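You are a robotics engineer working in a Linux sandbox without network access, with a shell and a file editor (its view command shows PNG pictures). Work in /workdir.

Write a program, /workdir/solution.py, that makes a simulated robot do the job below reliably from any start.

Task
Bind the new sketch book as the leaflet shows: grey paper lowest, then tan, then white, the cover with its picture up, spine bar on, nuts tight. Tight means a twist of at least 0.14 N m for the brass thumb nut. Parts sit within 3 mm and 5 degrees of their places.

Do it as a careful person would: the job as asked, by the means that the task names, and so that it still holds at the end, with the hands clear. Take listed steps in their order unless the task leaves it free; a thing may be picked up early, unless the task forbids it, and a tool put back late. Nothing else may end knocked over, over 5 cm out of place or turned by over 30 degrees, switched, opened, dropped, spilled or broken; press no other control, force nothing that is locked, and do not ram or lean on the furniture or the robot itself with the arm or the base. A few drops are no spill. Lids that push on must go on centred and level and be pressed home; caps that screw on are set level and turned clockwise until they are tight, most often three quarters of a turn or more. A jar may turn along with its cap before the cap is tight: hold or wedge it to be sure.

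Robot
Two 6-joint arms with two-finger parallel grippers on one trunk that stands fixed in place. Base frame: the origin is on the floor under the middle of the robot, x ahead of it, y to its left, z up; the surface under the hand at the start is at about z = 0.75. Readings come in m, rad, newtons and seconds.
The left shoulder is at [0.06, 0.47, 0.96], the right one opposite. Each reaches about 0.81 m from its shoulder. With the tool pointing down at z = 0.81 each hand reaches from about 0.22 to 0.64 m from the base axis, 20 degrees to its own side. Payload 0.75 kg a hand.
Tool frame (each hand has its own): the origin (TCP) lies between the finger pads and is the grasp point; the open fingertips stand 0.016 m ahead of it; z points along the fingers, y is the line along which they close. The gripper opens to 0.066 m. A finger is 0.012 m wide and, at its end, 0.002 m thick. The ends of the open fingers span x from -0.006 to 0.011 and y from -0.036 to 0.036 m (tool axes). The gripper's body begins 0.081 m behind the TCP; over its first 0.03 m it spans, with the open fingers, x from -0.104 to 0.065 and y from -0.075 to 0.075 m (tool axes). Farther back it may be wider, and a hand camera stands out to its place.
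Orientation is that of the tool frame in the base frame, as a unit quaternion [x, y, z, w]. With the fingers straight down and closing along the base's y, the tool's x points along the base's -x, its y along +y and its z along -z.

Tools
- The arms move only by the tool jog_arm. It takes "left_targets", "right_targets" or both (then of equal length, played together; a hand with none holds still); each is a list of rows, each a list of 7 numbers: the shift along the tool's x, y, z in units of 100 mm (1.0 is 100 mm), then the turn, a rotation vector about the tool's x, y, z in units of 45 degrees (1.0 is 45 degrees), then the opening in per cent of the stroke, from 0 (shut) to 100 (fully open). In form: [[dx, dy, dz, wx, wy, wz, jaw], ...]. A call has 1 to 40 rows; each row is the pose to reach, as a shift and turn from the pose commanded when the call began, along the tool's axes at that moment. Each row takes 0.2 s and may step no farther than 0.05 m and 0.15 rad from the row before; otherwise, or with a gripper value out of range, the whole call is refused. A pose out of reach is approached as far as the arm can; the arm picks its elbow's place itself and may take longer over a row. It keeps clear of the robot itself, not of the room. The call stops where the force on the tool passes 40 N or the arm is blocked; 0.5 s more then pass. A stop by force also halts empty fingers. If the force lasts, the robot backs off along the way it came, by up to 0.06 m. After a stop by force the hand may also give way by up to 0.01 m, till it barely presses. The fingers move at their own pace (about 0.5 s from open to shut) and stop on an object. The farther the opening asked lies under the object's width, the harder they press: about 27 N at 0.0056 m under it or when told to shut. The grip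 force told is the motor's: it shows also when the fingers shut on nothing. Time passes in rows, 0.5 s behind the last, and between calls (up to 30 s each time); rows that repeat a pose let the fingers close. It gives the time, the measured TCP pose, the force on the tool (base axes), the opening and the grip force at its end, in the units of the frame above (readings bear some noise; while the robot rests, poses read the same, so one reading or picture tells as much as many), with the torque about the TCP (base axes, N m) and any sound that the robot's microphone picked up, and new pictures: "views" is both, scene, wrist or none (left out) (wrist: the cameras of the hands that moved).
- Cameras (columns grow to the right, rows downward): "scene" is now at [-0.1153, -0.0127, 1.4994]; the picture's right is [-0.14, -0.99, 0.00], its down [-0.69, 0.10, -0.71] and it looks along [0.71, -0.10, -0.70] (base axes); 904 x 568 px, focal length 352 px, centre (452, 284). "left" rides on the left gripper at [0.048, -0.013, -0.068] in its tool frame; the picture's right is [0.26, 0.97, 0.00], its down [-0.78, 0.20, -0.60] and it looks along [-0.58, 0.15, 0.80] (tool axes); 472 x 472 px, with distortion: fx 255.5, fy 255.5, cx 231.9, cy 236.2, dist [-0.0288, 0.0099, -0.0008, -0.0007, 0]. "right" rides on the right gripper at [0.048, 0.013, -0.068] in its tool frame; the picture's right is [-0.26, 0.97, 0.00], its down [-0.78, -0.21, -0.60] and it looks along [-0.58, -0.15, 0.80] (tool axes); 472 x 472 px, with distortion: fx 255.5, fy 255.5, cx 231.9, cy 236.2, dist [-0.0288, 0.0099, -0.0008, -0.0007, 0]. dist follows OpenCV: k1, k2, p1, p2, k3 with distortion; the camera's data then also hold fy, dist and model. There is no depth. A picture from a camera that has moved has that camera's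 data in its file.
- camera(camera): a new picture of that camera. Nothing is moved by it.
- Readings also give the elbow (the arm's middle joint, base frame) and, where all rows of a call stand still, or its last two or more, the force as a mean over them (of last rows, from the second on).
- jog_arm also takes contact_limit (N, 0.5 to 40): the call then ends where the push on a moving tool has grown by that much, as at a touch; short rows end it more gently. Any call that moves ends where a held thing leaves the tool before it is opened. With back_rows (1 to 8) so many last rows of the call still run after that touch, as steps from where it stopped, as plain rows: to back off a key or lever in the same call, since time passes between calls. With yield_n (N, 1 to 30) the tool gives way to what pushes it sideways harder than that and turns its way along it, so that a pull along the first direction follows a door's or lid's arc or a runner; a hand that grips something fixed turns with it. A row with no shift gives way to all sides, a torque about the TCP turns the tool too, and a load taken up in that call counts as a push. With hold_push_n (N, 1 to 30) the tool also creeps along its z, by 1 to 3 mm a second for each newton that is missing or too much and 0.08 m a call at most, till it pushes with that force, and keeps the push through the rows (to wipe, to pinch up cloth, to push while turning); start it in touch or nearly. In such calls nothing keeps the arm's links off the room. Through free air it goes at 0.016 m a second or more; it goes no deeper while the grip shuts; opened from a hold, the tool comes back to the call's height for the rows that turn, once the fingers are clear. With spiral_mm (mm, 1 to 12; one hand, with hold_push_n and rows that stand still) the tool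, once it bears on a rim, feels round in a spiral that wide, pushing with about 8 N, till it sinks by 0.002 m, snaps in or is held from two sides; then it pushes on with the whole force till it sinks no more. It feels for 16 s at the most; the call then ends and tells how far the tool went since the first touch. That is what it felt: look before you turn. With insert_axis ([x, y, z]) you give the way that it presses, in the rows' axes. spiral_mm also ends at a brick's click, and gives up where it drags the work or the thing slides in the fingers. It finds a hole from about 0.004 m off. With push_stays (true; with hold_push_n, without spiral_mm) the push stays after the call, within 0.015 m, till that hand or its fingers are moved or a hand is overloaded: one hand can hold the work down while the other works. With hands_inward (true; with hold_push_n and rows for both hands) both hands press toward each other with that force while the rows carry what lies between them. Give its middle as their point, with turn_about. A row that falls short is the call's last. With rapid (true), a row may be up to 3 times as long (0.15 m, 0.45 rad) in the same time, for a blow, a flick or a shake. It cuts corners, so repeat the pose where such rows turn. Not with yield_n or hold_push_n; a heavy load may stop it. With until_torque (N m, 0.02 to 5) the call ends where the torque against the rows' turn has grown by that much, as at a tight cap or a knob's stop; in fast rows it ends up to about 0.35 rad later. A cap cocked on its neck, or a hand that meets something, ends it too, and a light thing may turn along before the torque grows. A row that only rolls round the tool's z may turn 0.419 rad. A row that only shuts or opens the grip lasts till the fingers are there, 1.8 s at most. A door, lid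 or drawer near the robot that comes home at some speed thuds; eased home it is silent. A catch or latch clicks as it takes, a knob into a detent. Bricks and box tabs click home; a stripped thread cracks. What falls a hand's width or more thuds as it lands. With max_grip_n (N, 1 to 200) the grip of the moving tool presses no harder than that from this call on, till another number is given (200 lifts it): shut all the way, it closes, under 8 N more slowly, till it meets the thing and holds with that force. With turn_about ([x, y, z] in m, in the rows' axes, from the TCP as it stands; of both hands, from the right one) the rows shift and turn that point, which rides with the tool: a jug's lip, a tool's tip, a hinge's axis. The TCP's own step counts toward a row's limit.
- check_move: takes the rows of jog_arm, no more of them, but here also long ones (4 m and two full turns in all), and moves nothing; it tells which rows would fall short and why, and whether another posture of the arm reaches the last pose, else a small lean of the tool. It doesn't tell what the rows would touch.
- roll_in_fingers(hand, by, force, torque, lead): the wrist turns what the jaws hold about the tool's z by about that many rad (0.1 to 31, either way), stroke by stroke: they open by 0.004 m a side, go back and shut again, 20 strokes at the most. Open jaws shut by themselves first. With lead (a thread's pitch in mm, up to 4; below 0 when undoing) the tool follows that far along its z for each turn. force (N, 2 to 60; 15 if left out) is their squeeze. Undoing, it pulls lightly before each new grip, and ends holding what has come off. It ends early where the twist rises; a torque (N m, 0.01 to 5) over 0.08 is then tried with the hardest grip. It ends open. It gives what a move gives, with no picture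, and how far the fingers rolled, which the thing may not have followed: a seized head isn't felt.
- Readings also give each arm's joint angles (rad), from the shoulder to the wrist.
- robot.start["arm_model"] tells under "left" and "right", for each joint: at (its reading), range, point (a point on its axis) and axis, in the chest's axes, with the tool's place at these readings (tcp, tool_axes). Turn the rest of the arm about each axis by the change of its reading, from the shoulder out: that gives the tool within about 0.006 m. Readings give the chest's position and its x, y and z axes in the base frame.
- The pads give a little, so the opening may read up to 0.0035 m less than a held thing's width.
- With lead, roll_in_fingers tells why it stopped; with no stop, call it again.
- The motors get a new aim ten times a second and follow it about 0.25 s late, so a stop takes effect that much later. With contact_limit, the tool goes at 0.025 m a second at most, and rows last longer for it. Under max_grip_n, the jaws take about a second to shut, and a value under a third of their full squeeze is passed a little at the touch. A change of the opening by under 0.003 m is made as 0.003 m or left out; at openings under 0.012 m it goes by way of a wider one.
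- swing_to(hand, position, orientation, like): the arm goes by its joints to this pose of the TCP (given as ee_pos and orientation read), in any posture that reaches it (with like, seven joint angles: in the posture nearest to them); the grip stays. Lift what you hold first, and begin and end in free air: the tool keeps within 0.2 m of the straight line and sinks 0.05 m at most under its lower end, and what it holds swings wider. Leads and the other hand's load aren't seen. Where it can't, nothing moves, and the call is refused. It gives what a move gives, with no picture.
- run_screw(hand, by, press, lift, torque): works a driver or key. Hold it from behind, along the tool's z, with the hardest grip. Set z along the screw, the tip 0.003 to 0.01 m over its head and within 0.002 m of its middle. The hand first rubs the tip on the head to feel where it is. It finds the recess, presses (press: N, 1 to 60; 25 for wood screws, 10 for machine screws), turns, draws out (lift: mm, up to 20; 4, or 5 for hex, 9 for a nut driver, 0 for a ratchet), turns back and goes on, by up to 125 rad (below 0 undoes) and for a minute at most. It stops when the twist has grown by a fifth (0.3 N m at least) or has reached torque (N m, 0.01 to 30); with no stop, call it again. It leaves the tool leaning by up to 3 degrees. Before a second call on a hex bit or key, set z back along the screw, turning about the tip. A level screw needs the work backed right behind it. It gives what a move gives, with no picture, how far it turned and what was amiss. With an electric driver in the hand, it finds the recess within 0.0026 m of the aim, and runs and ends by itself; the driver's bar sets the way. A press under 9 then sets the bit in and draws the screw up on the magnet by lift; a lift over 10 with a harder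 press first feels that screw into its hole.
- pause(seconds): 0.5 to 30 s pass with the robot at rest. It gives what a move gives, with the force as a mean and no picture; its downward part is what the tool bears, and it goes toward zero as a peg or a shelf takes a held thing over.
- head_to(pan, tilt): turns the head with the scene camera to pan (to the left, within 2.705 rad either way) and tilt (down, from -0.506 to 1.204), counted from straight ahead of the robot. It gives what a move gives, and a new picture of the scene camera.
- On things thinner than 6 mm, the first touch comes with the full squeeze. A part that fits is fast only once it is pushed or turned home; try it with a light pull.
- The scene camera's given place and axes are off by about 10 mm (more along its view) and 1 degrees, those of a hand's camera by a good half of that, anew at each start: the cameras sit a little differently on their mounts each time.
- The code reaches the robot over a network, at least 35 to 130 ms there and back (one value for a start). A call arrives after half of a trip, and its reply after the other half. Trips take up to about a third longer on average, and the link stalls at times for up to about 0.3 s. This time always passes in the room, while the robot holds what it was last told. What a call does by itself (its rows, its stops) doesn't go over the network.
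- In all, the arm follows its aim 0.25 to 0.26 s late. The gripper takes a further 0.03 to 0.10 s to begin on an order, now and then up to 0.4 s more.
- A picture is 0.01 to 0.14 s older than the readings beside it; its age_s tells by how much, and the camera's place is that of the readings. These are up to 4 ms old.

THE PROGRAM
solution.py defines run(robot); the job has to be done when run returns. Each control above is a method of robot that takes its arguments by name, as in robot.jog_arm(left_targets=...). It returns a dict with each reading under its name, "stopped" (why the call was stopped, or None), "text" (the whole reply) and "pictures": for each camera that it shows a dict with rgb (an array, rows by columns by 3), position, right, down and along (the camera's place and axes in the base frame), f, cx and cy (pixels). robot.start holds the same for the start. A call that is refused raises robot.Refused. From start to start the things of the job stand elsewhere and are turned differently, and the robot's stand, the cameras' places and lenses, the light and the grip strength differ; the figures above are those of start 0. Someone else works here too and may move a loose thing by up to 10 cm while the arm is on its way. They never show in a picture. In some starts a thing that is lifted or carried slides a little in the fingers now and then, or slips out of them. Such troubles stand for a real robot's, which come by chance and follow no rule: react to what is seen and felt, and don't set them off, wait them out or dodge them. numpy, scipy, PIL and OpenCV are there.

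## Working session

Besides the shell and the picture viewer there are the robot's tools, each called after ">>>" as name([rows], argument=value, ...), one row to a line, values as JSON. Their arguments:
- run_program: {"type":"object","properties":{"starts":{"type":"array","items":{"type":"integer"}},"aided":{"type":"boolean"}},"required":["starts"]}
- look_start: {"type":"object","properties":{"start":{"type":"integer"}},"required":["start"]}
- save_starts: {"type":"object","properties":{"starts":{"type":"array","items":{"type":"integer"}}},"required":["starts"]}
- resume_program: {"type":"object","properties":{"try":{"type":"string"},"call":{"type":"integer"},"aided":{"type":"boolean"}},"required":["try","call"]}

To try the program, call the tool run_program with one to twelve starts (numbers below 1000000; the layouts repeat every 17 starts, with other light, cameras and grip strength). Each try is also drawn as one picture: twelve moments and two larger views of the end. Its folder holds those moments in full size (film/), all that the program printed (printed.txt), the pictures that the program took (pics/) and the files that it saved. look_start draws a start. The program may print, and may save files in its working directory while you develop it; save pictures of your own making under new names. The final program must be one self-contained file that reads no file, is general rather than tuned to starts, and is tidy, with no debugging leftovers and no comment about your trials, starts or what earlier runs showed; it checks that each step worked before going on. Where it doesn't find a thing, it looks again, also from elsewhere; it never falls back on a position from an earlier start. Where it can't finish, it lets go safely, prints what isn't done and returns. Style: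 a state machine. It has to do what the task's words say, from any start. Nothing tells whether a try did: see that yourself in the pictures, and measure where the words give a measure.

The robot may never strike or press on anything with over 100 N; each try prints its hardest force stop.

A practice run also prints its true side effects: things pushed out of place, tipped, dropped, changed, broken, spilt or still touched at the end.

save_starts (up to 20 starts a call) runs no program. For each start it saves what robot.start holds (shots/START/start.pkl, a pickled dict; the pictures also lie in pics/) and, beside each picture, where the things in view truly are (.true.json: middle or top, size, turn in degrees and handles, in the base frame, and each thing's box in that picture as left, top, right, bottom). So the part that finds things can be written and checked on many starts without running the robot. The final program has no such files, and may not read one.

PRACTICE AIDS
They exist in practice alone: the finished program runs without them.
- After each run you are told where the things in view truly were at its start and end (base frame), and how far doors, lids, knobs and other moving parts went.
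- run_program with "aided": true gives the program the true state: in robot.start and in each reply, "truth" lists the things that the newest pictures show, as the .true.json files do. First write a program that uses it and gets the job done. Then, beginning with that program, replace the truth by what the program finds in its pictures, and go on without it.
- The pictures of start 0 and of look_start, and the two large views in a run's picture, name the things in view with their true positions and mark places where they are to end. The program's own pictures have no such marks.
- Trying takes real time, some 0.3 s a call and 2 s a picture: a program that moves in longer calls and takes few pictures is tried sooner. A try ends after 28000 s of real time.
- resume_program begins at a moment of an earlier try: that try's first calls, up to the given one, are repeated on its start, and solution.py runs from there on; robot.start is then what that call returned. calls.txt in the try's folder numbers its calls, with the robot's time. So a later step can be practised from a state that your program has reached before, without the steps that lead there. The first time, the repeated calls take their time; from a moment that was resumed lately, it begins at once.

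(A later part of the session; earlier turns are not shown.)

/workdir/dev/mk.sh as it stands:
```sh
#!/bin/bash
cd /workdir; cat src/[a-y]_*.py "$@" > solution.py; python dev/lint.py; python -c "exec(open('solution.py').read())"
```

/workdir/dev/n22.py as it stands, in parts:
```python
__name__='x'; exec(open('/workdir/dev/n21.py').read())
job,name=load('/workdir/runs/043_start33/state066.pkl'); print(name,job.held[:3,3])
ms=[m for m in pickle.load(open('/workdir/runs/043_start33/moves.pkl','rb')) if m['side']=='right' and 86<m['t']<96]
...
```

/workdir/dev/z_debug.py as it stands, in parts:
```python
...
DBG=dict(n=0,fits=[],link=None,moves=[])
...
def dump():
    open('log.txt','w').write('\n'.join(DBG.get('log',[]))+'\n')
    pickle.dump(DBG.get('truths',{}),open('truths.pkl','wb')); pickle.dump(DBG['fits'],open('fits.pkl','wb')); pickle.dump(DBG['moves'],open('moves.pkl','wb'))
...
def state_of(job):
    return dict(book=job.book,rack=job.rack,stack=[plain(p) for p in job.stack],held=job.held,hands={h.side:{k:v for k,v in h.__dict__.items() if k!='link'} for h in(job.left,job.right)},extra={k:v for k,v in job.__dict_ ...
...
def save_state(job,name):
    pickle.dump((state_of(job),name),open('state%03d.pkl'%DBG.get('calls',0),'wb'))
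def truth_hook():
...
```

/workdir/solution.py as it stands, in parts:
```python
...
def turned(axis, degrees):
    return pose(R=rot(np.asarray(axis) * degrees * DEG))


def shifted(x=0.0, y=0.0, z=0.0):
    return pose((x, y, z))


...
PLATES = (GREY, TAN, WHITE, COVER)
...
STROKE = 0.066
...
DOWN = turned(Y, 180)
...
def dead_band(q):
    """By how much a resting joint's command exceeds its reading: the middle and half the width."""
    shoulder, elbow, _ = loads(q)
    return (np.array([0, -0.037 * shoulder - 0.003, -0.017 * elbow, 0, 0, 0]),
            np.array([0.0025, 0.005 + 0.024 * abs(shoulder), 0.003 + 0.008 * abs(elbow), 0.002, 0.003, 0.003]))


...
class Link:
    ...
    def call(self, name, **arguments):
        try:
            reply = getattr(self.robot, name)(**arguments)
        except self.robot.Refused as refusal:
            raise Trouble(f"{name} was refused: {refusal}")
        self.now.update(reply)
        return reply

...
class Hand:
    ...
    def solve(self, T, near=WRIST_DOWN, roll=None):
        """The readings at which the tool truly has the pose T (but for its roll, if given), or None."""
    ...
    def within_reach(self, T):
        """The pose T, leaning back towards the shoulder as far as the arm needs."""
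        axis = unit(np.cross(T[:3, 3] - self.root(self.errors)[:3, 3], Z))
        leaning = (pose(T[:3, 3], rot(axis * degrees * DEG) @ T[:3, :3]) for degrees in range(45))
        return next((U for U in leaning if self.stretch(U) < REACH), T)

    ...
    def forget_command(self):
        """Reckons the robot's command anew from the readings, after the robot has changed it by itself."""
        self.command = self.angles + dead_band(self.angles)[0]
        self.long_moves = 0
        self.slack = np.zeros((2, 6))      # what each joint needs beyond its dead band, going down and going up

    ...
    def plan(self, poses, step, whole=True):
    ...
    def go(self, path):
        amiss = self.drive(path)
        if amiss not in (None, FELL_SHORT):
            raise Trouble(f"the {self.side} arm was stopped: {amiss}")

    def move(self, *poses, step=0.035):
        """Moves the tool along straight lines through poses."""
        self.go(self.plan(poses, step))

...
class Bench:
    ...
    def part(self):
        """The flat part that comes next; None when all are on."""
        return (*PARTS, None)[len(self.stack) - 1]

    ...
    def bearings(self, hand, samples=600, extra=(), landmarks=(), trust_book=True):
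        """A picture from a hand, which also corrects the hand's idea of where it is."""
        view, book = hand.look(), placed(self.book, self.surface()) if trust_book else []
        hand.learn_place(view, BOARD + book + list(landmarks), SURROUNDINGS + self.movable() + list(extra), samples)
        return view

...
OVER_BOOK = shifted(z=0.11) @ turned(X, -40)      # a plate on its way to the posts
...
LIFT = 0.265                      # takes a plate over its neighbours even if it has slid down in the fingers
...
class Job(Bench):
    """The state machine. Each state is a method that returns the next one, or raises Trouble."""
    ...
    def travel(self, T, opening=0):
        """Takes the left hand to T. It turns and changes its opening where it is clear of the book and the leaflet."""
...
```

View /workdir/runs/069_start117/film.png

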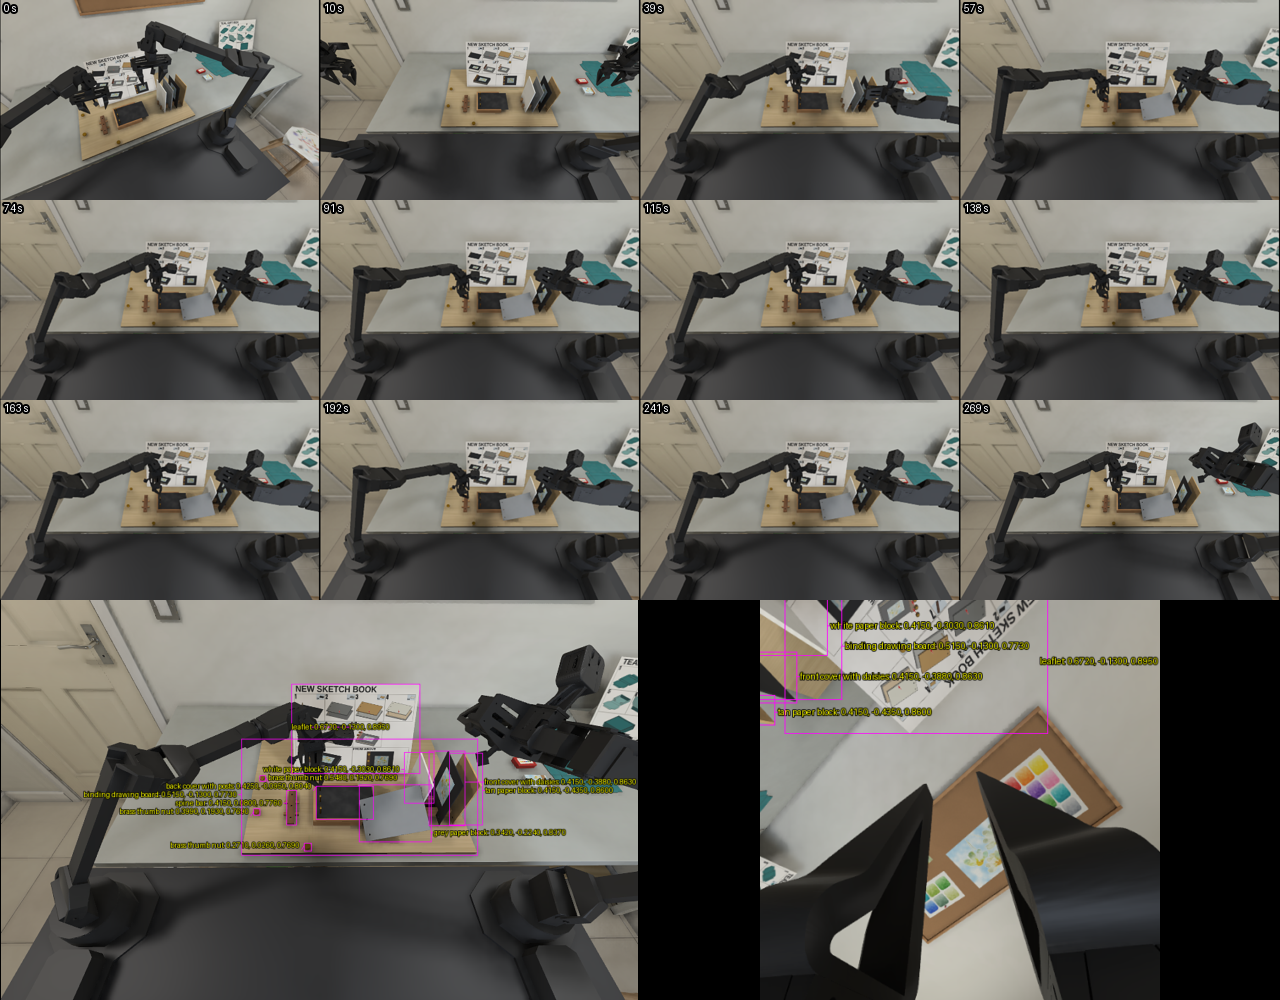

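View /workdir/runs/069_start122/film.png

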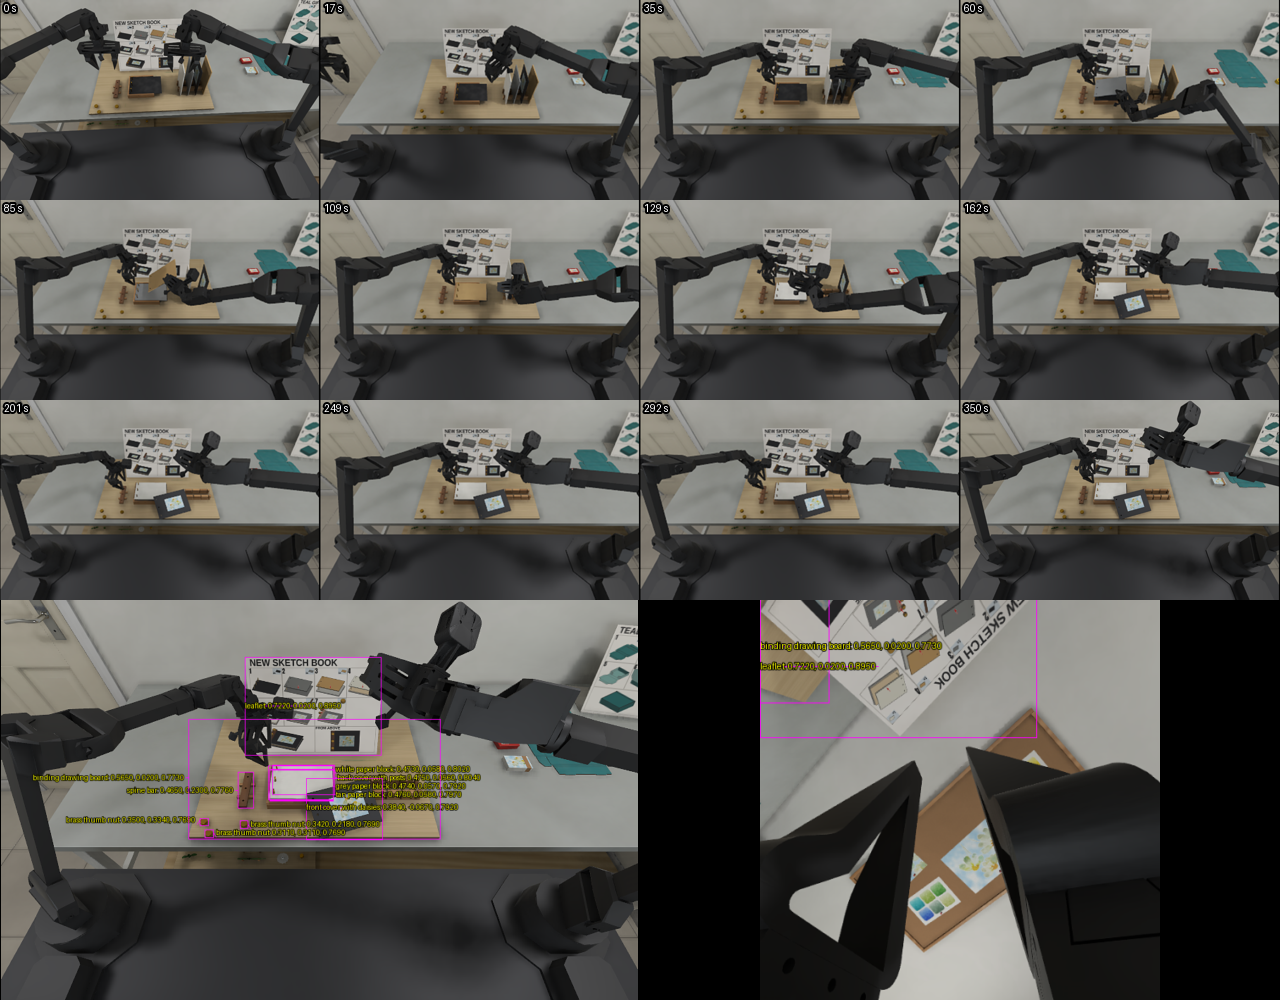

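View /workdir/runs/069_start125/film.png

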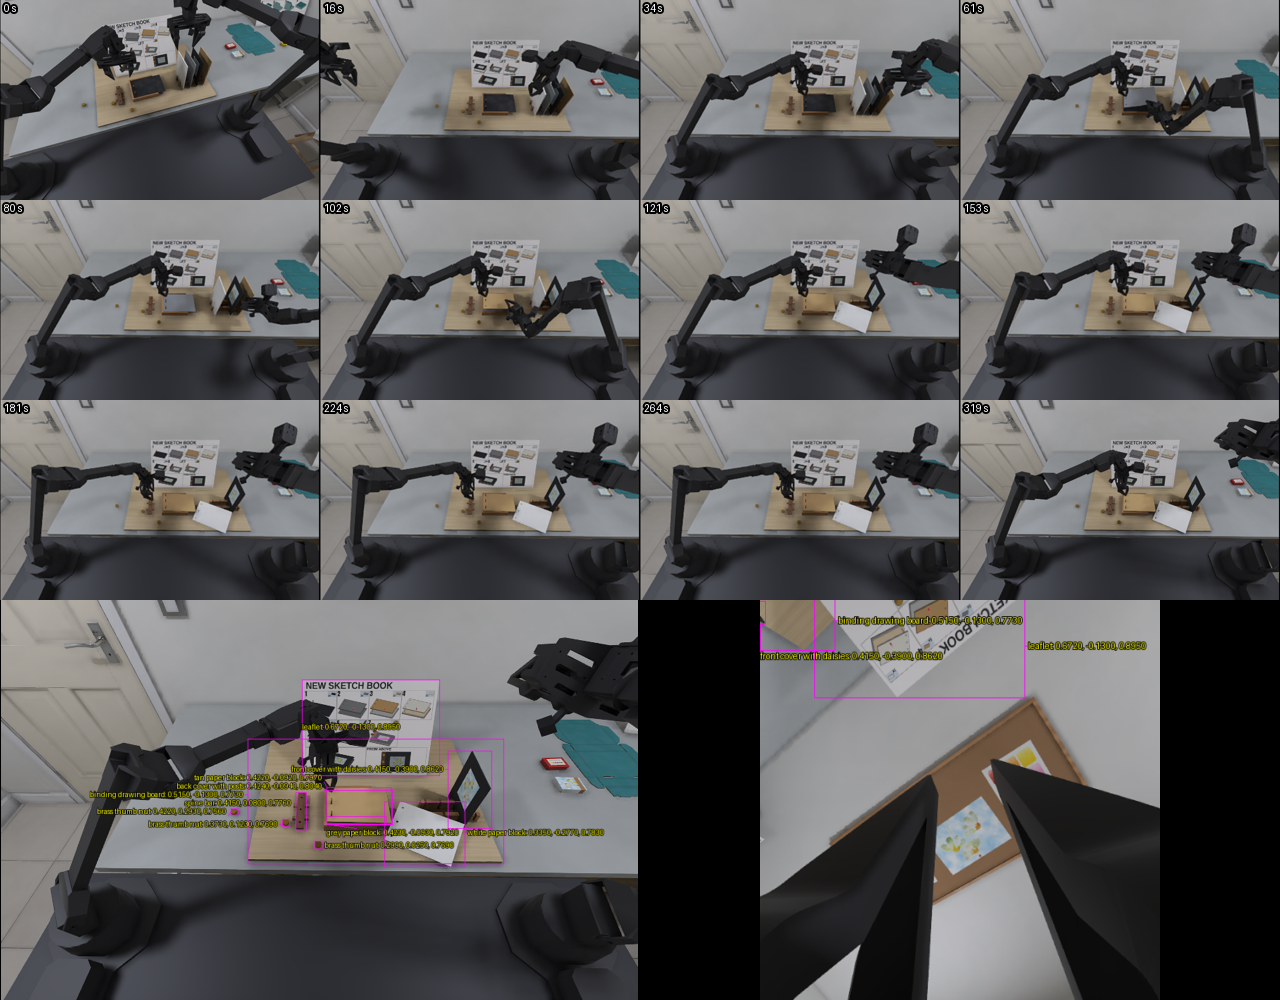

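```bash
cd /workdir && python - <<'EOF'
import glob,cv2,numpy as np
ims=[]
for r in ['028_start2','043_start33','045_start11','052_start63','058_start82','058_start83','069_start117','069_start122','069_start125']:
    f=sorted(glob.glob(f'runs/{r}/film/*.png'))[-1]
    im=cv2.imread(f); h,w=im.shape[:2]
    c=im[int(h*.2):int(h*.75),int(w*.28):int(w*.8)]
    c=cv2.resize(c,(500,330)); cv2.putText(c,r,(5,20),0,0.6,(0,255,255),2); ims.append(c)
cv2.imwrite('v/a.png',np.vstack([np.hstack(ims[i:i+3]) for i in (0,3,6)]))
print(h,w)
EOF
for r in 028_start2 043_start33 045_start11 052_start63 058_start82 058_start83; do echo "## $r"; grep -v "^    fit" runs/$r/log.txt | grep -B7 -m1 "held thing left" | cut -c1-150; done
```

```text
400 640
## 028_start2
[20 29s] == take_plate
[24 37s]      truth back[0.525, 0.005, 0.804] y-90.0 t0 spin[0.515, 0.18, 0.776] y-90.0 t0 bras[0.56, 0.352, 0.756] y87.0 t180 bras[0.664, 0.227, 0.76
[24 37s] in rack [0.2 0.1 -0.3 | 0.0 0.2 0.3] 0.92
[27 41s] width 0.0041 33.2
[29 45s] == carry_plate
[30 45s]      truth back[0.525, 0.005, 0.804] y-90.0 t0 spin[0.515, 0.18, 0.776] y-90.0 t0 bras[0.56, 0.352, 0.756] y87.0 t180 bras[0.664, 0.227, 0.76
[30 45s] book [-0.0 -0.2 0.0 | 0.0 -0.0 -0.1] 0.81
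[31 48s]    STOPPED jog_arm stopped in row 9 (right hand): the held thing left the tool; the commanded pose is now the measured one
## 043_start33
[239 296s] width 0.0 22.7
[239 296s] TROUBLE the white paper isn't between the fingers
[239 296s] == recover
[241 299s] == take_plate
[244 301s]      truth back[0.504, 0.081, 0.804] y-99.0 t0 spin[0.523, 0.255, 0.776] y-99.0 t0 bras[0.507, 0.342, 0.769] y20.0 t0 bras[0.638, 0.161, 0.
[244 301s] in rack [-0.9 -0.3 -4.7 | -0.1 -1.8 -0.0] 0.66
[247 305s] width 0.0021 29.5
[248 307s]    STOPPED jog_arm stopped in row 4 (right hand): the held thing left the tool; the commanded pose is now the measured one
## 045_start11
[64 96s] == take_plate
[67 100s]      truth back[0.424, 0.055, 0.804] y-90.0 t0 spin[0.415, 0.23, 0.776] y-90.0 t0 bras[0.353, 0.359, 0.769] y59.0 t0 bras[0.497, 0.192, 0.76
[67 100s] in rack [0.2 -0.0 -0.1 | -0.0 0.0 0.2] 0.91
[69 104s] width 0.0042 32.9
[71 108s] == carry_plate
[72 108s]      truth back[0.424, 0.055, 0.804] y-90.0 t0 spin[0.415, 0.23, 0.776] y-90.0 t0 bras[0.353, 0.359, 0.769] y59.0 t0 bras[0.497, 0.192, 0.76
[72 108s] book [-0.3 -0.1 0.0 | -0.0 0.0 -0.0] 0.88
[73 111s]    STOPPED jog_arm stopped in row 12 (right hand): the held thing left the tool; the commanded pose is now the measured one
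## 052_start63
[115 165s] == carry_plate
[116 165s]      truth back[0.475, 0.055, 0.804] y-90.0 t0 spin[0.465, 0.23, 0.776] y-90.0 t0 bras[0.528, 0.352, 0.769] y-152.0 t0 bras[0.308, 0.177, 0
[116 165s] book [-0.3 -1.1 -0.0 | -0.0 0.0 -0.2] 0.89
[117 170s] == bring_plate
[118 170s]      truth back[0.475, 0.055, 0.804] y-90.0 t0 spin[0.465, 0.23, 0.776] y-90.0 t0 bras[0.528, 0.352, 0.769] y-152.0 t0 bras[0.308, 0.177, 0
[118 170s] in hand [-12.2 17.6 -3.1 | -0.9 -0.2 -0.5] 0.97 [ -37.  -157.8    2.4]
[118 170s] == regrip_plate
[119 176s]    STOPPED jog_arm stopped in row 19 (right hand): the held thing left the tool; the commanded pose is now the measured one
## 058_start82
## 058_start83grep: runs/058_start82/log.txt: No such file or directory
grep: runs/058_start83/log.txt: No such file or directory
```

View /workdir/v/a.png

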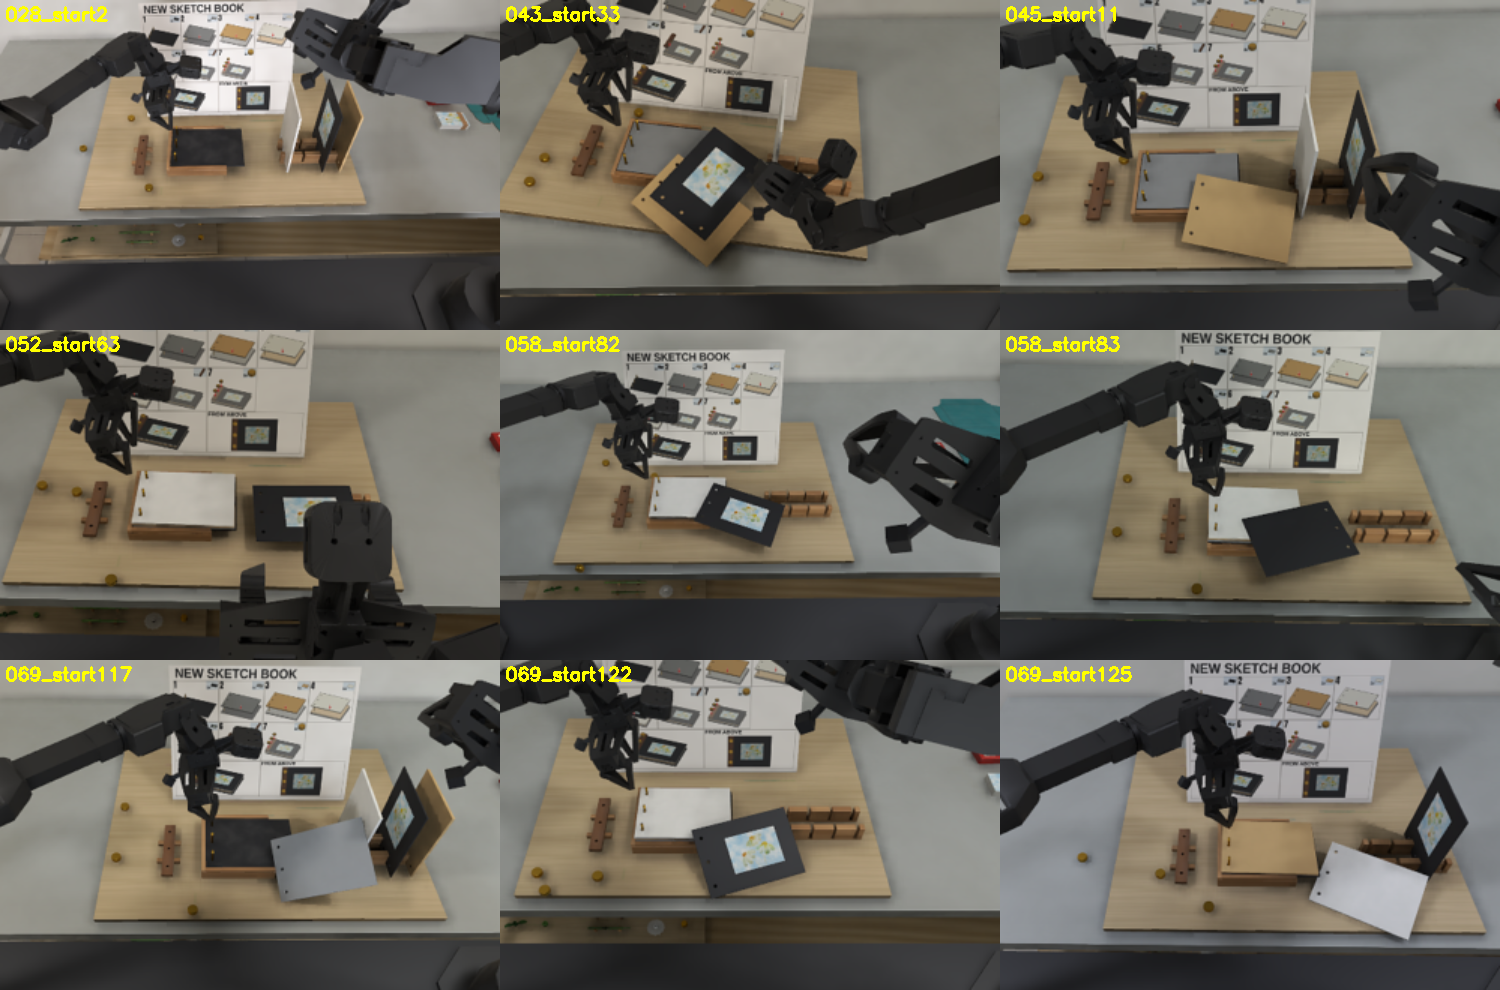

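```bash
cd /workdir && cat src/c_vision.py | sed -n 28,291p; cat src/f_search.py
```

```text
            square = de ** 2 - dd * (eye[:2] @ eye[:2] - half[0] ** 2)
            root = np.sqrt(np.abs(square)) * np.sign(square)
            enter[:, :2], leave[:, :2] = ((-de - root) / dd)[:, None], ((-de + root) / dd)[:, None]
        depth = enter.max(1)
        depth[(depth > leave.min(1)) | (depth < 0)] = np.inf
        return depth, R.T[enter.argmax(1)]

    def distance(self, points):
        """How far points lie outside the solid's box."""
        beyond = np.abs(apply(inv(self.place), points)) - np.array(self.size) / 2
        return norm(np.maximum(beyond, 0), axis=1) + np.minimum(beyond.max(1), 0)

    def lowest(self):
        """The height of a cylinder's lowest point."""
        return self.place[2, 3] - (self.size[0] * norm(self.place[2, :2]) + self.size[2] * abs(self.place[2, 2])) / 2

    def outline(self, eye, step=0.0007):
        """Points along the edges that an eye may see, their directions, and which are rims of holes."""
        half = np.array(self.size) / 2
        eye = apply(inv(self.place), eye)
        lines, rings = [], [(x, y, math.copysign(half[2], eye[2]), r, True) for x, y, r in self.holes]
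        if self.round:
            rings += [(0, 0, z, half[0], False) for z in (-half[2], half[2])]
            wide = math.acos(min(1, half[0] / (norm(eye[:2]) + 1e-9)))
            for a in math.atan2(eye[1], eye[0]) + np.array([-wide, wide]):
                lines.append((half * [math.cos(a), math.sin(a), 0], 2))
        else:
            for k in range(3):
                for signs in ((1, 1), (1, -1), (-1, 1), (-1, -1)):
                    middle = half * np.insert(signs, k, 0)
                    if ((eye - middle) * middle > 0).any():
                        lines.append((middle, k))
        points, ways, rims = [], [], []
        for middle, k in lines:
            s = np.arange(step - half[k], half[k], step)
            points.append(middle + s[:, None] * np.eye(3)[k])
            ways.append(np.tile(np.eye(3)[k] * step, (len(s), 1)))
            rims.append(np.zeros(len(s), bool))
        for x, y, z, r, rim in rings:
            a = np.arange(0, 2 * math.pi, step / r)
            points.append(np.c_[x + r * np.cos(a), y + r * np.sin(a), 0 * a + z])
            ways.append(np.c_[-np.sin(a), np.cos(a), 0 * a] * step)
            rims.append(np.full(len(a), rim))
        if not points:
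            return np.zeros((0, 3)), np.zeros((0, 3)), np.zeros(0, bool)
        return apply(self.place, np.vstack(points)), np.vstack(ways) @ self.place[:3, :3].T, np.concatenate(rims)


def block(x, y, z, colour):
    """An upright box between pairs of limits."""
    limits = np.array([x, y, z], float)
    return Solid(pose(limits.mean(1)), tuple(np.abs(limits[:, 1] - limits[:, 0])), colour)


def placed(T, solids):
    return [s.at(T) for s in solids]


def cast(solids, rays, up):
    """Depth, colour and light for rays from the origin. Side faces get less light."""
    depth, light = np.full(len(rays), np.inf), np.ones(len(rays))
    colour = np.full((len(rays), 3), np.nan)
    for solid in solids:
        d, normal = solid.hit(rays)
        near = d < depth
        depth[near], colour[near], light[near] = d[near], solid.colour, 0.8 + 0.2 * np.abs(normal[near] @ up)
    return depth, colour, light


def ground(solids, places):
    """The height of the highest solid at each place (x, y); -inf where there is none."""
    places = np.reshape(places, (-1, 2))
    rays = np.c_[places / 1000, np.full(len(places), -1.0)]
    return 1000 - cast(placed(shifted(z=-1000), solids), rays, Z)[0]


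class View:
    """A picture with its lens and the camera's pose. `mask` marks what the hand's own fingers hide."""

    def __init__(self, picture):
        self.rgb = np.asarray(picture["rgb"])
        self.focal = np.array([picture["f"], picture.get("fy", picture["f"])])
        self.centre = np.array([picture["cx"], picture["cy"]], float)
        self.dist = np.array(picture.get("dist", np.zeros(5)), float)
        self.pose = pose(picture["position"], upright(np.c_[picture["right"], picture["down"], picture["along"]]))
        self.mask = np.zeros(self.rgb.shape[:2], np.uint8)
        self._blurred = {}

    def project(self, points):
        z = np.maximum(points[..., 2], 1e-4)
        x, y = points[..., 0] / z, points[..., 1] / z
        k1, k2, p1, p2, k3 = self.dist
        r = np.minimum(x * x + y * y, 3)
        g = 1 + r * (k1 + r * (k2 + r * k3))
        return np.stack([x * g + 2 * p1 * x * y + p2 * (r + 2 * x * x),
                         y * g + p1 * (r + 2 * y * y) + 2 * p2 * x * y], -1) * self.focal + self.centre

    def rays(self, pixels):
        pixels = np.asarray(pixels, float)
        rays = np.concatenate([(pixels - self.centre) / self.focal, np.ones(pixels.shape[:-1] + (1,))], -1)
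        for _ in range(3):
            rays[..., :2] += (pixels - self.project(rays)) / self.focal
        return rays

    def shows(self, pixels, margin=4):
        limit = np.array(self.mask.shape[::-1]) - 1
        u = np.clip(np.rint(pixels), 0, limit).astype(int)
        return ((pixels > margin) & (pixels < limit - margin)).all(-1) & (self.mask[u[..., 1], u[..., 0]] == 0)

    def colours(self, pixels, blur=0.7):
        """Brightness and two colour differences at pixels."""
        if blur not in self._blurred:
            self._blurred[blur] = cv2.GaussianBlur(self.rgb.astype(np.float32) @ OPPONENT.T, (0, 0), blur)
        grid = pixels.reshape(len(pixels), -1, 2).astype(np.float32)
        values = cv2.remap(self._blurred[blur], grid, None, cv2.INTER_LINEAR, borderMode=cv2.BORDER_REPLICATE)
        return values.reshape(pixels.shape[:-1] + (3,))


class Edges:
    """The edges that a model at T (in the camera's frame) should show among other solids."""

    def __init__(self, view, T, model, others, spacing, reach=1.5):
        self.view = view
        parts = [solid.outline(inv(T)[:3, 3]) for solid in model]
        points, ways, rims = (np.concatenate(column) for column in zip(*parts))
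        owner = np.concatenate([np.full(len(part[0]), k) for k, part in enumerate(parts)])
        seen = apply(T, points)
        pixels = view.project(seen)
        along = view.project(apply(T, points + ways)) - pixels
        inside = view.shows(pixels) & (seen[:, 2] > 0.01)
        dense = np.where(rims | np.array([solid.round for solid in model])[owner], 2.5, 1.0)
        keep = np.flatnonzero(np.diff(np.floor(np.cumsum(norm(along, axis=1) * inside * dense) / spacing), prepend=0))
        seen, pixels, normals = seen[keep], pixels[keep], unit(along[keep]) @ [[0, 1], [-1, 0]]
        rays = np.vstack([seen / seen[:, 2:], view.rays(pixels + reach * normals), view.rays(pixels - reach * normals)])
        depth, colour, light = cast(placed(T, model) + list(others), rays, view.pose[2, :3])
        colour, light = colour.reshape(3, -1, 3), light.reshape(3, -1, 1)
        contrast = (colour[1] * light[1] - colour[2] * light[2]) @ OPPONENT.T
        contrast = np.nan_to_num(contrast - np.clip(contrast, -SHADING, SHADING)) * ~rims[keep, None]
        good = (depth[:len(keep)] > seen[:, 2] - 0.0005) & ((colour[1] != colour[2]).any(1) | rims[keep])
        self.points, self.normals, self.contrast = points[keep][good], normals[good], contrast[good]
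        self.owner, self.rims = owner[keep][good], rims[keep][good]
        self.sure = norm(self.contrast, axis=1)
        self.weight = np.where(self.rims, 1.0, np.clip(self.sure / 40, 0.35, 1))

    def response(self, steps):
        """How far steps in colour across the edges go the way that is expected, if one is."""
        shape = (-1,) + (1,) * (steps.ndim - 2)
        signed, any_way = (steps * unit(self.contrast).reshape(shape + (3,))).sum(-1), 0.7 * norm(steps, axis=-1)
        return np.where(self.sure.reshape(shape) > 12, np.maximum(signed, np.minimum(2 * signed, any_way)), any_way)

    def score(self, T, twists, reach):
        """How well the picture agrees with the model moved by each of many twists."""
        R = T[:3, :3] @ Rotation.from_rotvec(twists[:, 3:]).as_matrix()
        seen = np.einsum("hij,nj->nhi", R, self.points, optimize=True) + apply(T, twists[:, :3])
        pixels = self.view.project(seen.astype(np.float32))
        side = reach * self.normals[:, None]
        steps = self.view.colours(pixels + side, reach / 2) - self.view.colours(pixels - side, reach / 2)
        agreement = np.clip(self.response(steps) / (20 + 0.5 * self.sure[:, None]), -0.5, 1)
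        return self.weight @ (agreement * self.view.shows(pixels, 0)) / self.weight.sum()

    def measure(self, T, reach):
        """Where the picture has each edge, within `reach` pixels across it, and how strongly."""
        pixels = self.view.project(apply(T, self.points))
        offsets = np.arange(-reach - 1, reach + 1.01, 0.5)
        across = pixels[:, None] + offsets[:, None] * self.normals[:, None]
        along = (self.normals @ [[0, 1], [-1, 0]])[:, None] * np.where(self.rims, 0.3, 1.2)[:, None, None]
        profile = sum(self.view.colours(across + k * along) for k in (-1, 0, 1)) / 3
        slope = self.response(profile[:, 2:] - profile[:, :-2])
        a, b, c, offsets = slope[:, :-2], slope[:, 1:-1], slope[:, 2:], offsets[2:-2]
        merit = np.maximum(b, 0) * (b > a) * (b >= c) * np.exp(-0.5 * (offsets / reach) ** 2)
        best = np.arange(len(pixels)), merit.argmax(1)
        offset = offsets[best[1]] + 0.25 * (a - c)[best] / np.minimum((a - 2 * b + c)[best], -1e-6)
        return pixels + offset[:, None] * self.normals, b[best] * (merit[best] > 0)

    def misfit(self, T, found):
        return ((self.view.project(apply(T, self.points)) - found) * self.normals).sum(1)

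    def slopes(self, T):
        """Change of each edge's place across itself for a twist in the model's frame."""
        seen = apply(T, self.points)
        base = self.view.project(seen)
        g = np.stack([((self.view.project(seen + 1e-6 * axis) - base) * self.normals).sum(1) / 1e-6
                      for axis in T[:3, :3].T], 1)
        return np.c_[g, np.cross(self.points, g)]


@dataclass
class Fit:
    place: np.ndarray          # of the model, in the camera's frame
    share: float = 0.0         # of the expected edges that were found
    count: int = 0
    cost: float = 0.0          # squared distance from the guess, in standard deviations
    information: np.ndarray = field(default_factory=lambda: np.zeros((6, 6)))

    @property
    def merit(self):
        return self.share * min(1.0, self.count / 25) - 0.003 * self.cost


def refine(view, model, others, guess, sigma, z, reaches, spacing):
    """Draws the model's edges onto those of the picture. Its pose is guess @ twist(sigma @ z)."""
    fit = Fit(guess)
    for step, reach in enumerate(reaches):
        T = guess @ from_twist(sigma @ z)
        if step % 2 == 0:
            edges = Edges(view, T, model, others, spacing)
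            if len(edges.points) < 8:
                return fit, z
        found, strength = edges.measure(T, reach)
        trust = np.clip((strength - 2) / 8, 0, 1)
        for _ in range(3):
            back = np.eye(6)
            back[:3, :3] = rot(sigma[3:] @ z).T
            misfit, slopes = edges.misfit(T, found), edges.slopes(T)
            weight = trust / (1 + (misfit / (0.4 * reach)) ** 2) ** 2
            J = slopes @ back @ sigma
            z = z - np.linalg.solve(J.T @ (J * weight[:, None]) + np.eye(len(z)), J.T @ (weight * misfit) + z)
            T = guess @ from_twist(sigma @ z)
        good = trust * (np.abs(edges.misfit(T, found)) < 0.9)
        fit = Fit(T, np.average(good, weights=edges.weight), int(good.sum()), z @ z,
                  slopes.T @ (slopes * weight[:, None]))
    return fit, z


def distinct(z, count, apart):
    """The first few of ranked hypotheses that differ from each other."""
    chosen = []
    while len(z) and len(chosen) < count:
        chosen.append(z[0])
        z = z[norm((z - z[0]) @ apart.T, axis=1) > 1]
    return np.array(chosen)


def locate(view, model, others, guess, sigma, samples=1500, spacing=5):
    """Finds a model near a guess of its pose in the camera's frame; sigma spans the doubt about it."""
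    rng = np.random.default_rng(0)
    best = np.zeros((1, sigma.shape[1]))
    starts = list(best)
    if samples:
        z = 1.2 * rng.normal(size=(samples, sigma.shape[1]))
        for reach, scatter in ((6, 0.3), (4, 0.15), (3, 0.08), (2, 0.0)):
            T = guess @ from_twist(sigma @ best[0] * (reach < 4))
            edges = Edges(view, T, model, others, 3 * spacing, min(reach, 3))
            if len(edges.points) < 5:
                break
            score = edges.score(guess, z @ sigma.T, reach) - 0.003 * (z * z).sum(1)
            pixels = np.linalg.qr(edges.slopes(T) @ sigma / math.sqrt(len(edges.points)), mode="r")
            best = distinct(z[np.argsort(-score)], max(10, samples // 200) if scatter else 4, pixels / max(reach, 3))
            z = np.vstack([best, best[rng.integers(len(best), size=samples // 2)]
                           + scatter * rng.normal(size=(samples // 2, sigma.shape[1]))])
        starts += list(best[:4])
    refined = [refine(view, model, others, guess, sigma, z, (5, 4, 3, 2), 2 * spacing) for z in starts]
    z = max(refined, key=lambda pair: pair[0].merit)[1]
    return refine(view, model, others, guess, sigma, z, (3, 2, 2, 2), spacing)[0]


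def find(view, model, scenery, guess, sigma, samples=600, spacing=5):
    """As locate, with all poses in the frame that the camera's pose is given in."""
    back = inv(view.pose)
    fit = locate(view, model, placed(back, scenery), back @ guess, sigma, samples, spacing)
    fit.place = view.pose @ fit.place
    return fit


# ------------------------------------------------------------------ searching

def brassiness(rgb):
    """About 0.25 for brass and under 0.1 for wood, whatever the brightness."""
    return (rgb[..., 1] - rgb[..., 2]) / (rgb.sum(-1) + 15)


def matt_colours(view, pixels):
    """Red, green and blue at a grid of pixels, with the lamp's white reflections on brass painted over."""
    rgb = view.rgb.astype(np.float32)
    brass = brassiness(rgb) > 0.15
    brightest = cv2.blur(rgb, (5, 5)).max((0, 1))
    _, labels, boxes, _ = cv2.connectedComponentsWithStats(
        (rgb > brightest * [0.92, 0.85, 0.2]).all(2).astype(np.uint8))
    for k in np.flatnonzero((boxes[:, 4] > 20) & (boxes[:, 4] < 6000)):
        glare = labels == k
        if brass[cv2.dilate(glare.astype(np.uint8), np.ones((7, 7))) > glare].mean() > 0.15:
            rgb[glare] = BRASS
    return cv2.remap(cv2.GaussianBlur(rgb, (0, 0), 1), pixels.astype(np.float32), None, cv2.INTER_LINEAR)


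class Plan:
    """The work area as a picture shows it, redrawn from above at some height over whatever lies there."""
    CELL = 0.003
    PLACES = np.stack(np.meshgrid(np.arange(-0.21, 0.30, CELL), np.arange(-0.15, 0.52, CELL), indexing="ij"), -1)

    def __init__(self, view, scenery, height):
        z = np.maximum(ground([solid for solid in scenery if solid is not LEAFLET], self.PLACES), TABLE_Z)
        self.points = np.dstack([self.PLACES, z.reshape(self.PLACES.shape[:2]) + height])
        seen = apply(inv(view.pose), self.points)
        pixels = view.project(seen)
        self.shown = view.shows(pixels) & (seen[..., 2] > 0.02)
        depth, behind, _ = cast(placed(inv(view.pose), scenery), seen[self.shown], Z)
        rgb = matt_colours(view, pixels)
        wood = rgb[self.shown][(behind == WOOD).all(1)]
        self.shown[self.shown] = depth > 1
        self.rgb = rgb * (WOOD / np.median(wood, 0) if len(wood) > 100 else 1)

    def tint(self, weights, low, high):
        """From 0 to 1 as a mix of red, green and blue grows from low to high, whatever the brightness."""
        return np.clip((self.rgb @ weights / (self.rgb.sum(2) + 15) - low) / (high - low), 0, 1) * self.shown

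    def match(self, likeness, length, width, degrees=0):
        """How well a patch of this size, with nothing alike around it, fits at each cell."""
        reach = np.arange(-30, 31) * self.CELL
        local = np.stack(np.meshgrid(reach, reach, indexing="ij"), -1) @ turned(Z, degrees)[:2, :2]
        beyond = (np.abs(local) - [length / 2, width / 2]).max(2)
        inside, around = beyond < 0, (beyond > 0.006) & (beyond < 0.015)
        return cv2.filter2D(likeness, -1, inside / inside.sum() - around / around.sum(), borderType=cv2.BORDER_CONSTANT)


def spot_nuts(view, scenery):
    """Where a picture shows brass things of a nut's size."""
    plan = Plan(view, scenery, 0.007)
    brass = plan.tint([0, 1, -1], 0.11, 0.19)
    count, labels = cv2.connectedComponents((plan.match(brass, 0.016, 0.016) > 0.55).astype(np.uint8))
    spots = [plan.points[labels == k].mean(0) for k in range(1, count)]
    return [np.average(plan.points, (0, 1),
                       (brass * (norm(plan.PLACES - p[:2], axis=2) < 0.018))[..., None].repeat(3, 2))
            for p in spots]


def spot_bar(view, scenery):
    """The bar's pose as a picture shows it, or None."""
    plan = Plan(view, scenery, 0.008)
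    on_jig = np.abs(plan.points[..., 2] - 0.0375) < 0.0125
    walnut = plan.tint([1, -1, 0], 0.055, 0.09) * (plan.rgb.sum(2) < 0.8 * sum(WOOD)) * ~on_jig
    ways = range(-90, 90, 6)
    scores = np.array([plan.match(walnut, *BAR.size[:2], degrees) for degrees in ways])
    way, *cell = np.unravel_index(scores.argmax(), scores.shape)
    if scores.max() < 0.4:
        return None
    guess = shifted(*plan.PLACES[tuple(cell)]) @ turned(Z, ways[way])
    under = ground(scenery, apply(guess, np.outer(np.linspace(-0.06, 0.06, 25), X))[:, :2]).max()
    fit = find(view, [BAR.solid], scenery, shifted(z=under) @ guess, spread([0.008, 0.005, 0.002], [1, 2, 3]), 2000)
    return fit.place if fit.share > 0.5 else None


def find_nut(view, scenery, guess, doubt=0.002, degrees=0, samples=0):
    """Fits a nut that may have shifted and turned on what it lies on."""
    sigma = adjoint(pose(R=guess[:3, :3].T)) @ spread([doubt, doubt, 0.0007], [0, 0, degrees])
    return find(view, NUT, scenery, guess, sigma, samples, 3)


def shows_hole(view, T):
    """Whether the underside of a nut at T is dark in its middle."""
    a = np.arange(0, 2 * math.pi, 0.5)
    middle, ring = (view.colours(view.project(apply(inv(view.pose) @ T,
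                                                    np.c_[r * np.cos(a), r * np.sin(a), 0 * a - 0.006])))
                    for r in (0.001, 0.005))
    return np.median(middle[:, 0]) < 0.6 * np.percentile(ring[:, 0], 30)


def resting_nut(sights, scenery):
    """A nut's pose from two sights of it, each a picture and a spot; None where they disagree."""
    eyes = np.array([view.pose[:3, 3] for view, _ in sights])
    rays = unit(np.array([spot for _, spot in sights]) - eyes)
    nearest = eyes + np.linalg.lstsq((rays * [[1], [-1]]).T, eyes[1] - eyes[0], rcond=None)[0][:, None] * rays
    middle = nearest.mean(0)
    floors = ground(scenery, middle[:2] + 0.004 * np.array([[0, 0], [1, 0], [-1, 0], [0, 1], [0, -1]]))
    floor = floors[np.abs(middle[2] - 0.008 - floors).argmin()]
    if norm(nearest[0] - nearest[1]) > 0.005 or abs(middle[2] - 0.008 - floor) > 0.012:
        return None
    options = []
    for tilt, height in NUT_RESTS.items():
        starts = eyes + rays * (floor + height - eyes[:, 2:]) / rays[:, 2:]
        for way in range(0, 360, 30) if tilt % 180 else [0]:
            fits = [find_nut(view, scenery, shifted(*p) @ turned(Z, way) @ turned(Y, tilt),
                             0.002, 10 * bool(tilt % 180))
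                    for (view, _), p in zip(sights, starts)]
            merit = np.mean([fit.merit for fit in fits]) + 0.03 * (tilt == 0)
            if tilt == 180:
                merit += 0.8 * np.mean([shows_hole(view, fit.place) for (view, _), fit in zip(sights, fits)]) - 0.3
            options.append((merit, pose(np.mean([fit.place[:3, 3] for fit in fits], 0),
                                        upright(sum(fit.place[:3, :3] for fit in fits)))))
    merit, T = max(options, key=lambda option: option[0])
    say('rest', {t: round(max(m for m, U in options if abs(lean(U) - t) < 3), 2) for t in NUT_RESTS}, (T[:3, 3] * 1000).round(1), T[:3, 2].round(2), 'tri', (middle * 1000).round(1))
    return T if merit > 0.45 else None


def read_rack(view, scenery):
    """Which plate stands in which slot, by the colours of their near edges: name -> pose. None if that isn't plain."""
    colours = []
    for y in SLOTS_Y:
        fit, part = max(((find(view, [part.solid], scenery, part.in_rack(y), RACK_PLAY, 300), part) for part in PLATES),
                        key=lambda pair: pair[0].merit)
        edge = np.linspace([-part.size[0] / 2, -0.16, part.size[2] / 2],
                           [-part.size[0] / 2, -0.04, part.size[2] / 2], 30)
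        pixels = view.project(apply(inv(view.pose) @ fit.place, edge))
        if fit.share < 0.3 or view.shows(pixels).sum() < 5:
            return None
        colours.append(np.median(view.colours(pixels)[view.shows(pixels)], 0))
        say('slot', part.name, round(fit.share, 2), colours[-1].round(), view.shows(pixels).sum())
    brightness, _, yellow = np.array(colours).T
    tan = np.argmax(yellow / (brightness + 30))
    cover, grey, white = (slot for slot in np.argsort(brightness) if slot != tan)
    if brightness[white] < 1.15 * brightness[grey] or brightness[grey] < 1.3 * brightness[cover]:
        return None
    return {part.name: part.in_rack(SLOTS_Y[slot]) for part, slot in zip(PLATES, (grey, tan, white, cover))}


def shows_colour(view, scenery, colour, rather_than):
    """Whether the top of the book is more like one colour than like another, next to the posts."""
    plan = Plan(view, scenery, 0.001)
    beside = plan.shown & (np.abs(plan.PLACES - [0, POST_Y - 0.02]) < [0.05, 0.012]).all(2)
    if not beside.any():
        return False
    seen = np.median(plan.rgb[beside], 0)
    say('colour', seen.round(), [round(norm(OPPONENT @ np.log(seen / c)), 2) for c in (colour, rather_than)])
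    return norm(OPPONENT @ np.log(seen / colour)) < norm(OPPONENT @ np.log(seen / rather_than))


def shows_picture(view, cover):
    """Whether the cover at a pose has its light picture on the side that is seen."""
    grid = np.stack(np.meshgrid(np.linspace(-0.025, 0.025, 7),
                                np.linspace(-0.004, 0.004, 3), [0.003]), -1).reshape(-1, 3)
    picture, margin = (np.median(view.colours(view.project(apply(inv(view.pose) @ cover @ shifted(y=y), grid)))[:, 0])
                       for y in (-0.06, -0.025))
    say('picture', picture, margin)
    return picture > 1.5 * margin


def shows_brass(view, T):
    """Whether a picture has the colour of brass where a nut at T would be."""
    a = np.arange(0, 2 * math.pi, 0.3)
    top = apply(inv(view.pose) @ T, np.c_[0.007 * np.cos(a), 0.007 * np.sin(a), 0 * a + 0.006])
    return np.median(brassiness(matt_colours(view, view.project(top[None])))) > 0.12


def nut_on_post(view, scenery, guess, doubt, least):
    """The pose of an upright nut near a guess; None if less than a share of it shows there."""
    fit = find(view, NUT, scenery, guess, spread([doubt, doubt, 0.002], 0), 600, 3)
    say('  post', tw(inv(guess) @ fit.place), round(fit.share, 2), shows_brass(view, fit.place))
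    near = norm((fit.place - guess)[:2, 3]) < 0.006
    return fit.place if fit.share > least and near and shows_brass(view, fit.place) else None
```

```bash
cd /workdir && cp solution.py dev/final_v3.py && cat dev/lib.py dev/show.py dev/embed.py && cat > dev/x15.py <<'EOF'
FORCE=False
def run(robot):
    job=Job(robot); DBG['link']=job.link; truth_hook(); DBG['show']=()
    rng=np.random.default_rng(int(abs(robot.start['left_ee_pos'][0]*1e4+robot.start['right_ee_pos'][1]*1e7)))
    which,row=PLATES[rng.integers(4)],rng.integers(4,14)
    def look_round():
        job.held=None
        hand=job.right; hand.opening=STROKE
        hand.go([hand.solve(shifted(-0.13,-0.16,0.30)@DOWN)])
        save_state(job,'find_plate')
        ns=[]
        for h,T in ((job.right,shifted(-0.13,-0.14,0.28)),(job.right,shifted(-0.13,-0.25,0.28)),(job.right,shifted(-0.14,-0.2,0.26)@turned(Z,50))):
            h.move(h.within_reach(T@DOWN)); v=job.bearings(h,4000); ns.append(v)
        job.right.go([job.right.solve(shifted(-0.13,-0.45,0.30)@DOWN)])
        for T in (shifted(-0.12,0.04,0.22)@turned(Z,-70),):
            job.travel(job.left.within_reach(T@DOWN),STROKE); ns.append(job.bearings(job.left,4000))
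        r=job.link.call('camera',camera='scene')
        t=[x for x in r.get('truth',[]) if x['name'][:4]==job.part.name[:4]]
        print(job.part.name,[(x['centre'],x['yaw'],x['tilt']) for x in t])
        pickle.dump(dict(state=state_of(job),truth=r.get('truth'),views=[dict(rgb=v.rgb,focal=v.focal,centre=v.centre,dist=v.dist,pose=v.pose,mask=v.mask) for v in ns]),open('fallen.pkl','wb'))
    def carry_plate():
        if FORCE and job.part is which:
            hand=job.right
            path=hand.plan([shifted(-0.01,-0.12,LIFT)@turned(X,-70)@job.held,OVER_BOOK@job.held],0.025)[:row]
            rows=[hand.row(q+dead_band(q)[0]) for q in path]
            for r in rows[-3:]: r[-1]=20.
            job.link.call('jog_arm',right_targets=rows); hand.opening=0.013; hand.forget_command(); job.link.call('pause',seconds=1.0)
            print('row',row); return look_round
        try: return Job.carry_plate(job)
        except Trouble as t: print(t); return look_round
    job.carry_plate=carry_plate; DBG['until']=('find_bar',)
    global debug_stop
    debug_stop=lambda s: s.__name__=='find_bar'
    try: job.run()
    finally: dump()
EOF
dev/mk.sh dev/z_debug.py dev/x15.py
```

```text
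import sys,pickle,json,time,glob,os
sys.path.insert(0,'/workdir/dev')
from mont import mont
for f_ in sorted(glob.glob('/workdir/src/[a-y]_*.py')): exec(compile(open(f_).read(),f_,'exec'))
exec(open('/workdir/dev/draw.py').read())
# show.py run cols scale fit-numbers (a-b ranges) ; vN shows the raw view
exec(open('/workdir/dev/lib.py').read())
def unplain(t): return Finger(t[0]) if len(t)==1 else Solid(*t)
def getview(d,n):
    p=pickle.load(open('%s/v%03d.pkl'%(d,n),'rb')); v=View.__new__(View); v.__dict__.update(p); v._blurred={}; v.pose=p.get('pose',p.get('told')); v.mask=np.zeros(v.rgb.shape[:2],np.uint8); return v
def getfit(d,fits,k):
    f=fits[k]; v=getview(d,f['n']); v.mask=np.unpackbits(f['mask'])[:v.mask.size].reshape(v.mask.shape)
    v.pose=f.get('pose',v.pose)
    return v,[unplain(t) for t in f['model']],[unplain(t) for t in f['others']],f
def rundir(s): return sorted(glob.glob('/workdir/runs/%s*'%s))[0] if not os.path.isdir('/workdir/runs/'+s) else '/workdir/runs/'+s
if __name__=='__main__':
    d=rundir(sys.argv[1]); fits=pickle.load(open(d+'/fits.pkl','rb')); ims=[]; s=float(sys.argv[3]); crop=None
    for a in sys.argv[4:]:
        if a[0]=='c': crop=[int(int(x)*s) for x in a[1:].split(',')]; continue
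        raw=a[0]=='v'; a=a.lstrip('v'); lo,hi=(a.split('-')*2)[:2]
        for k in range(int(lo),int(hi)+1):
            if raw: im=drawv(getview(d,k),[],s); lab='v%d'%k
            else: v,m,o,f=getfit(d,fits,k); im=drawv(v,overlay(v,f['place'],m,o),s); lab='%d v%d %.2f'%(k,f['n'],f['share'])
            if crop: im=im[crop[1]:crop[3],crop[0]:crop[2]].copy()
            cv2.putText(im,lab,(3,14),0,0.5,(255,0,255),1); ims.append(im)
    mont(ims,'/workdir/v/a.png',int(sys.argv[2]))
# embed.py RUN CALL -> dev/st.py
import sys,glob,base64,zlib
d=sorted(glob.glob('/workdir/runs/%s*'%sys.argv[1]))[0]; n=int(sys.argv[2])
open('/workdir/dev/st.py','w').write("import base64,zlib\nSTATE,STATE_NAME=pickle.loads(zlib.decompress(base64.b64decode(%r)))\nDBG['calls']=%d\n"%(base64.b64encode(zlib.compress(open(d+'/state%03d.pkl'%n,'rb').read())).decode(),n))
```

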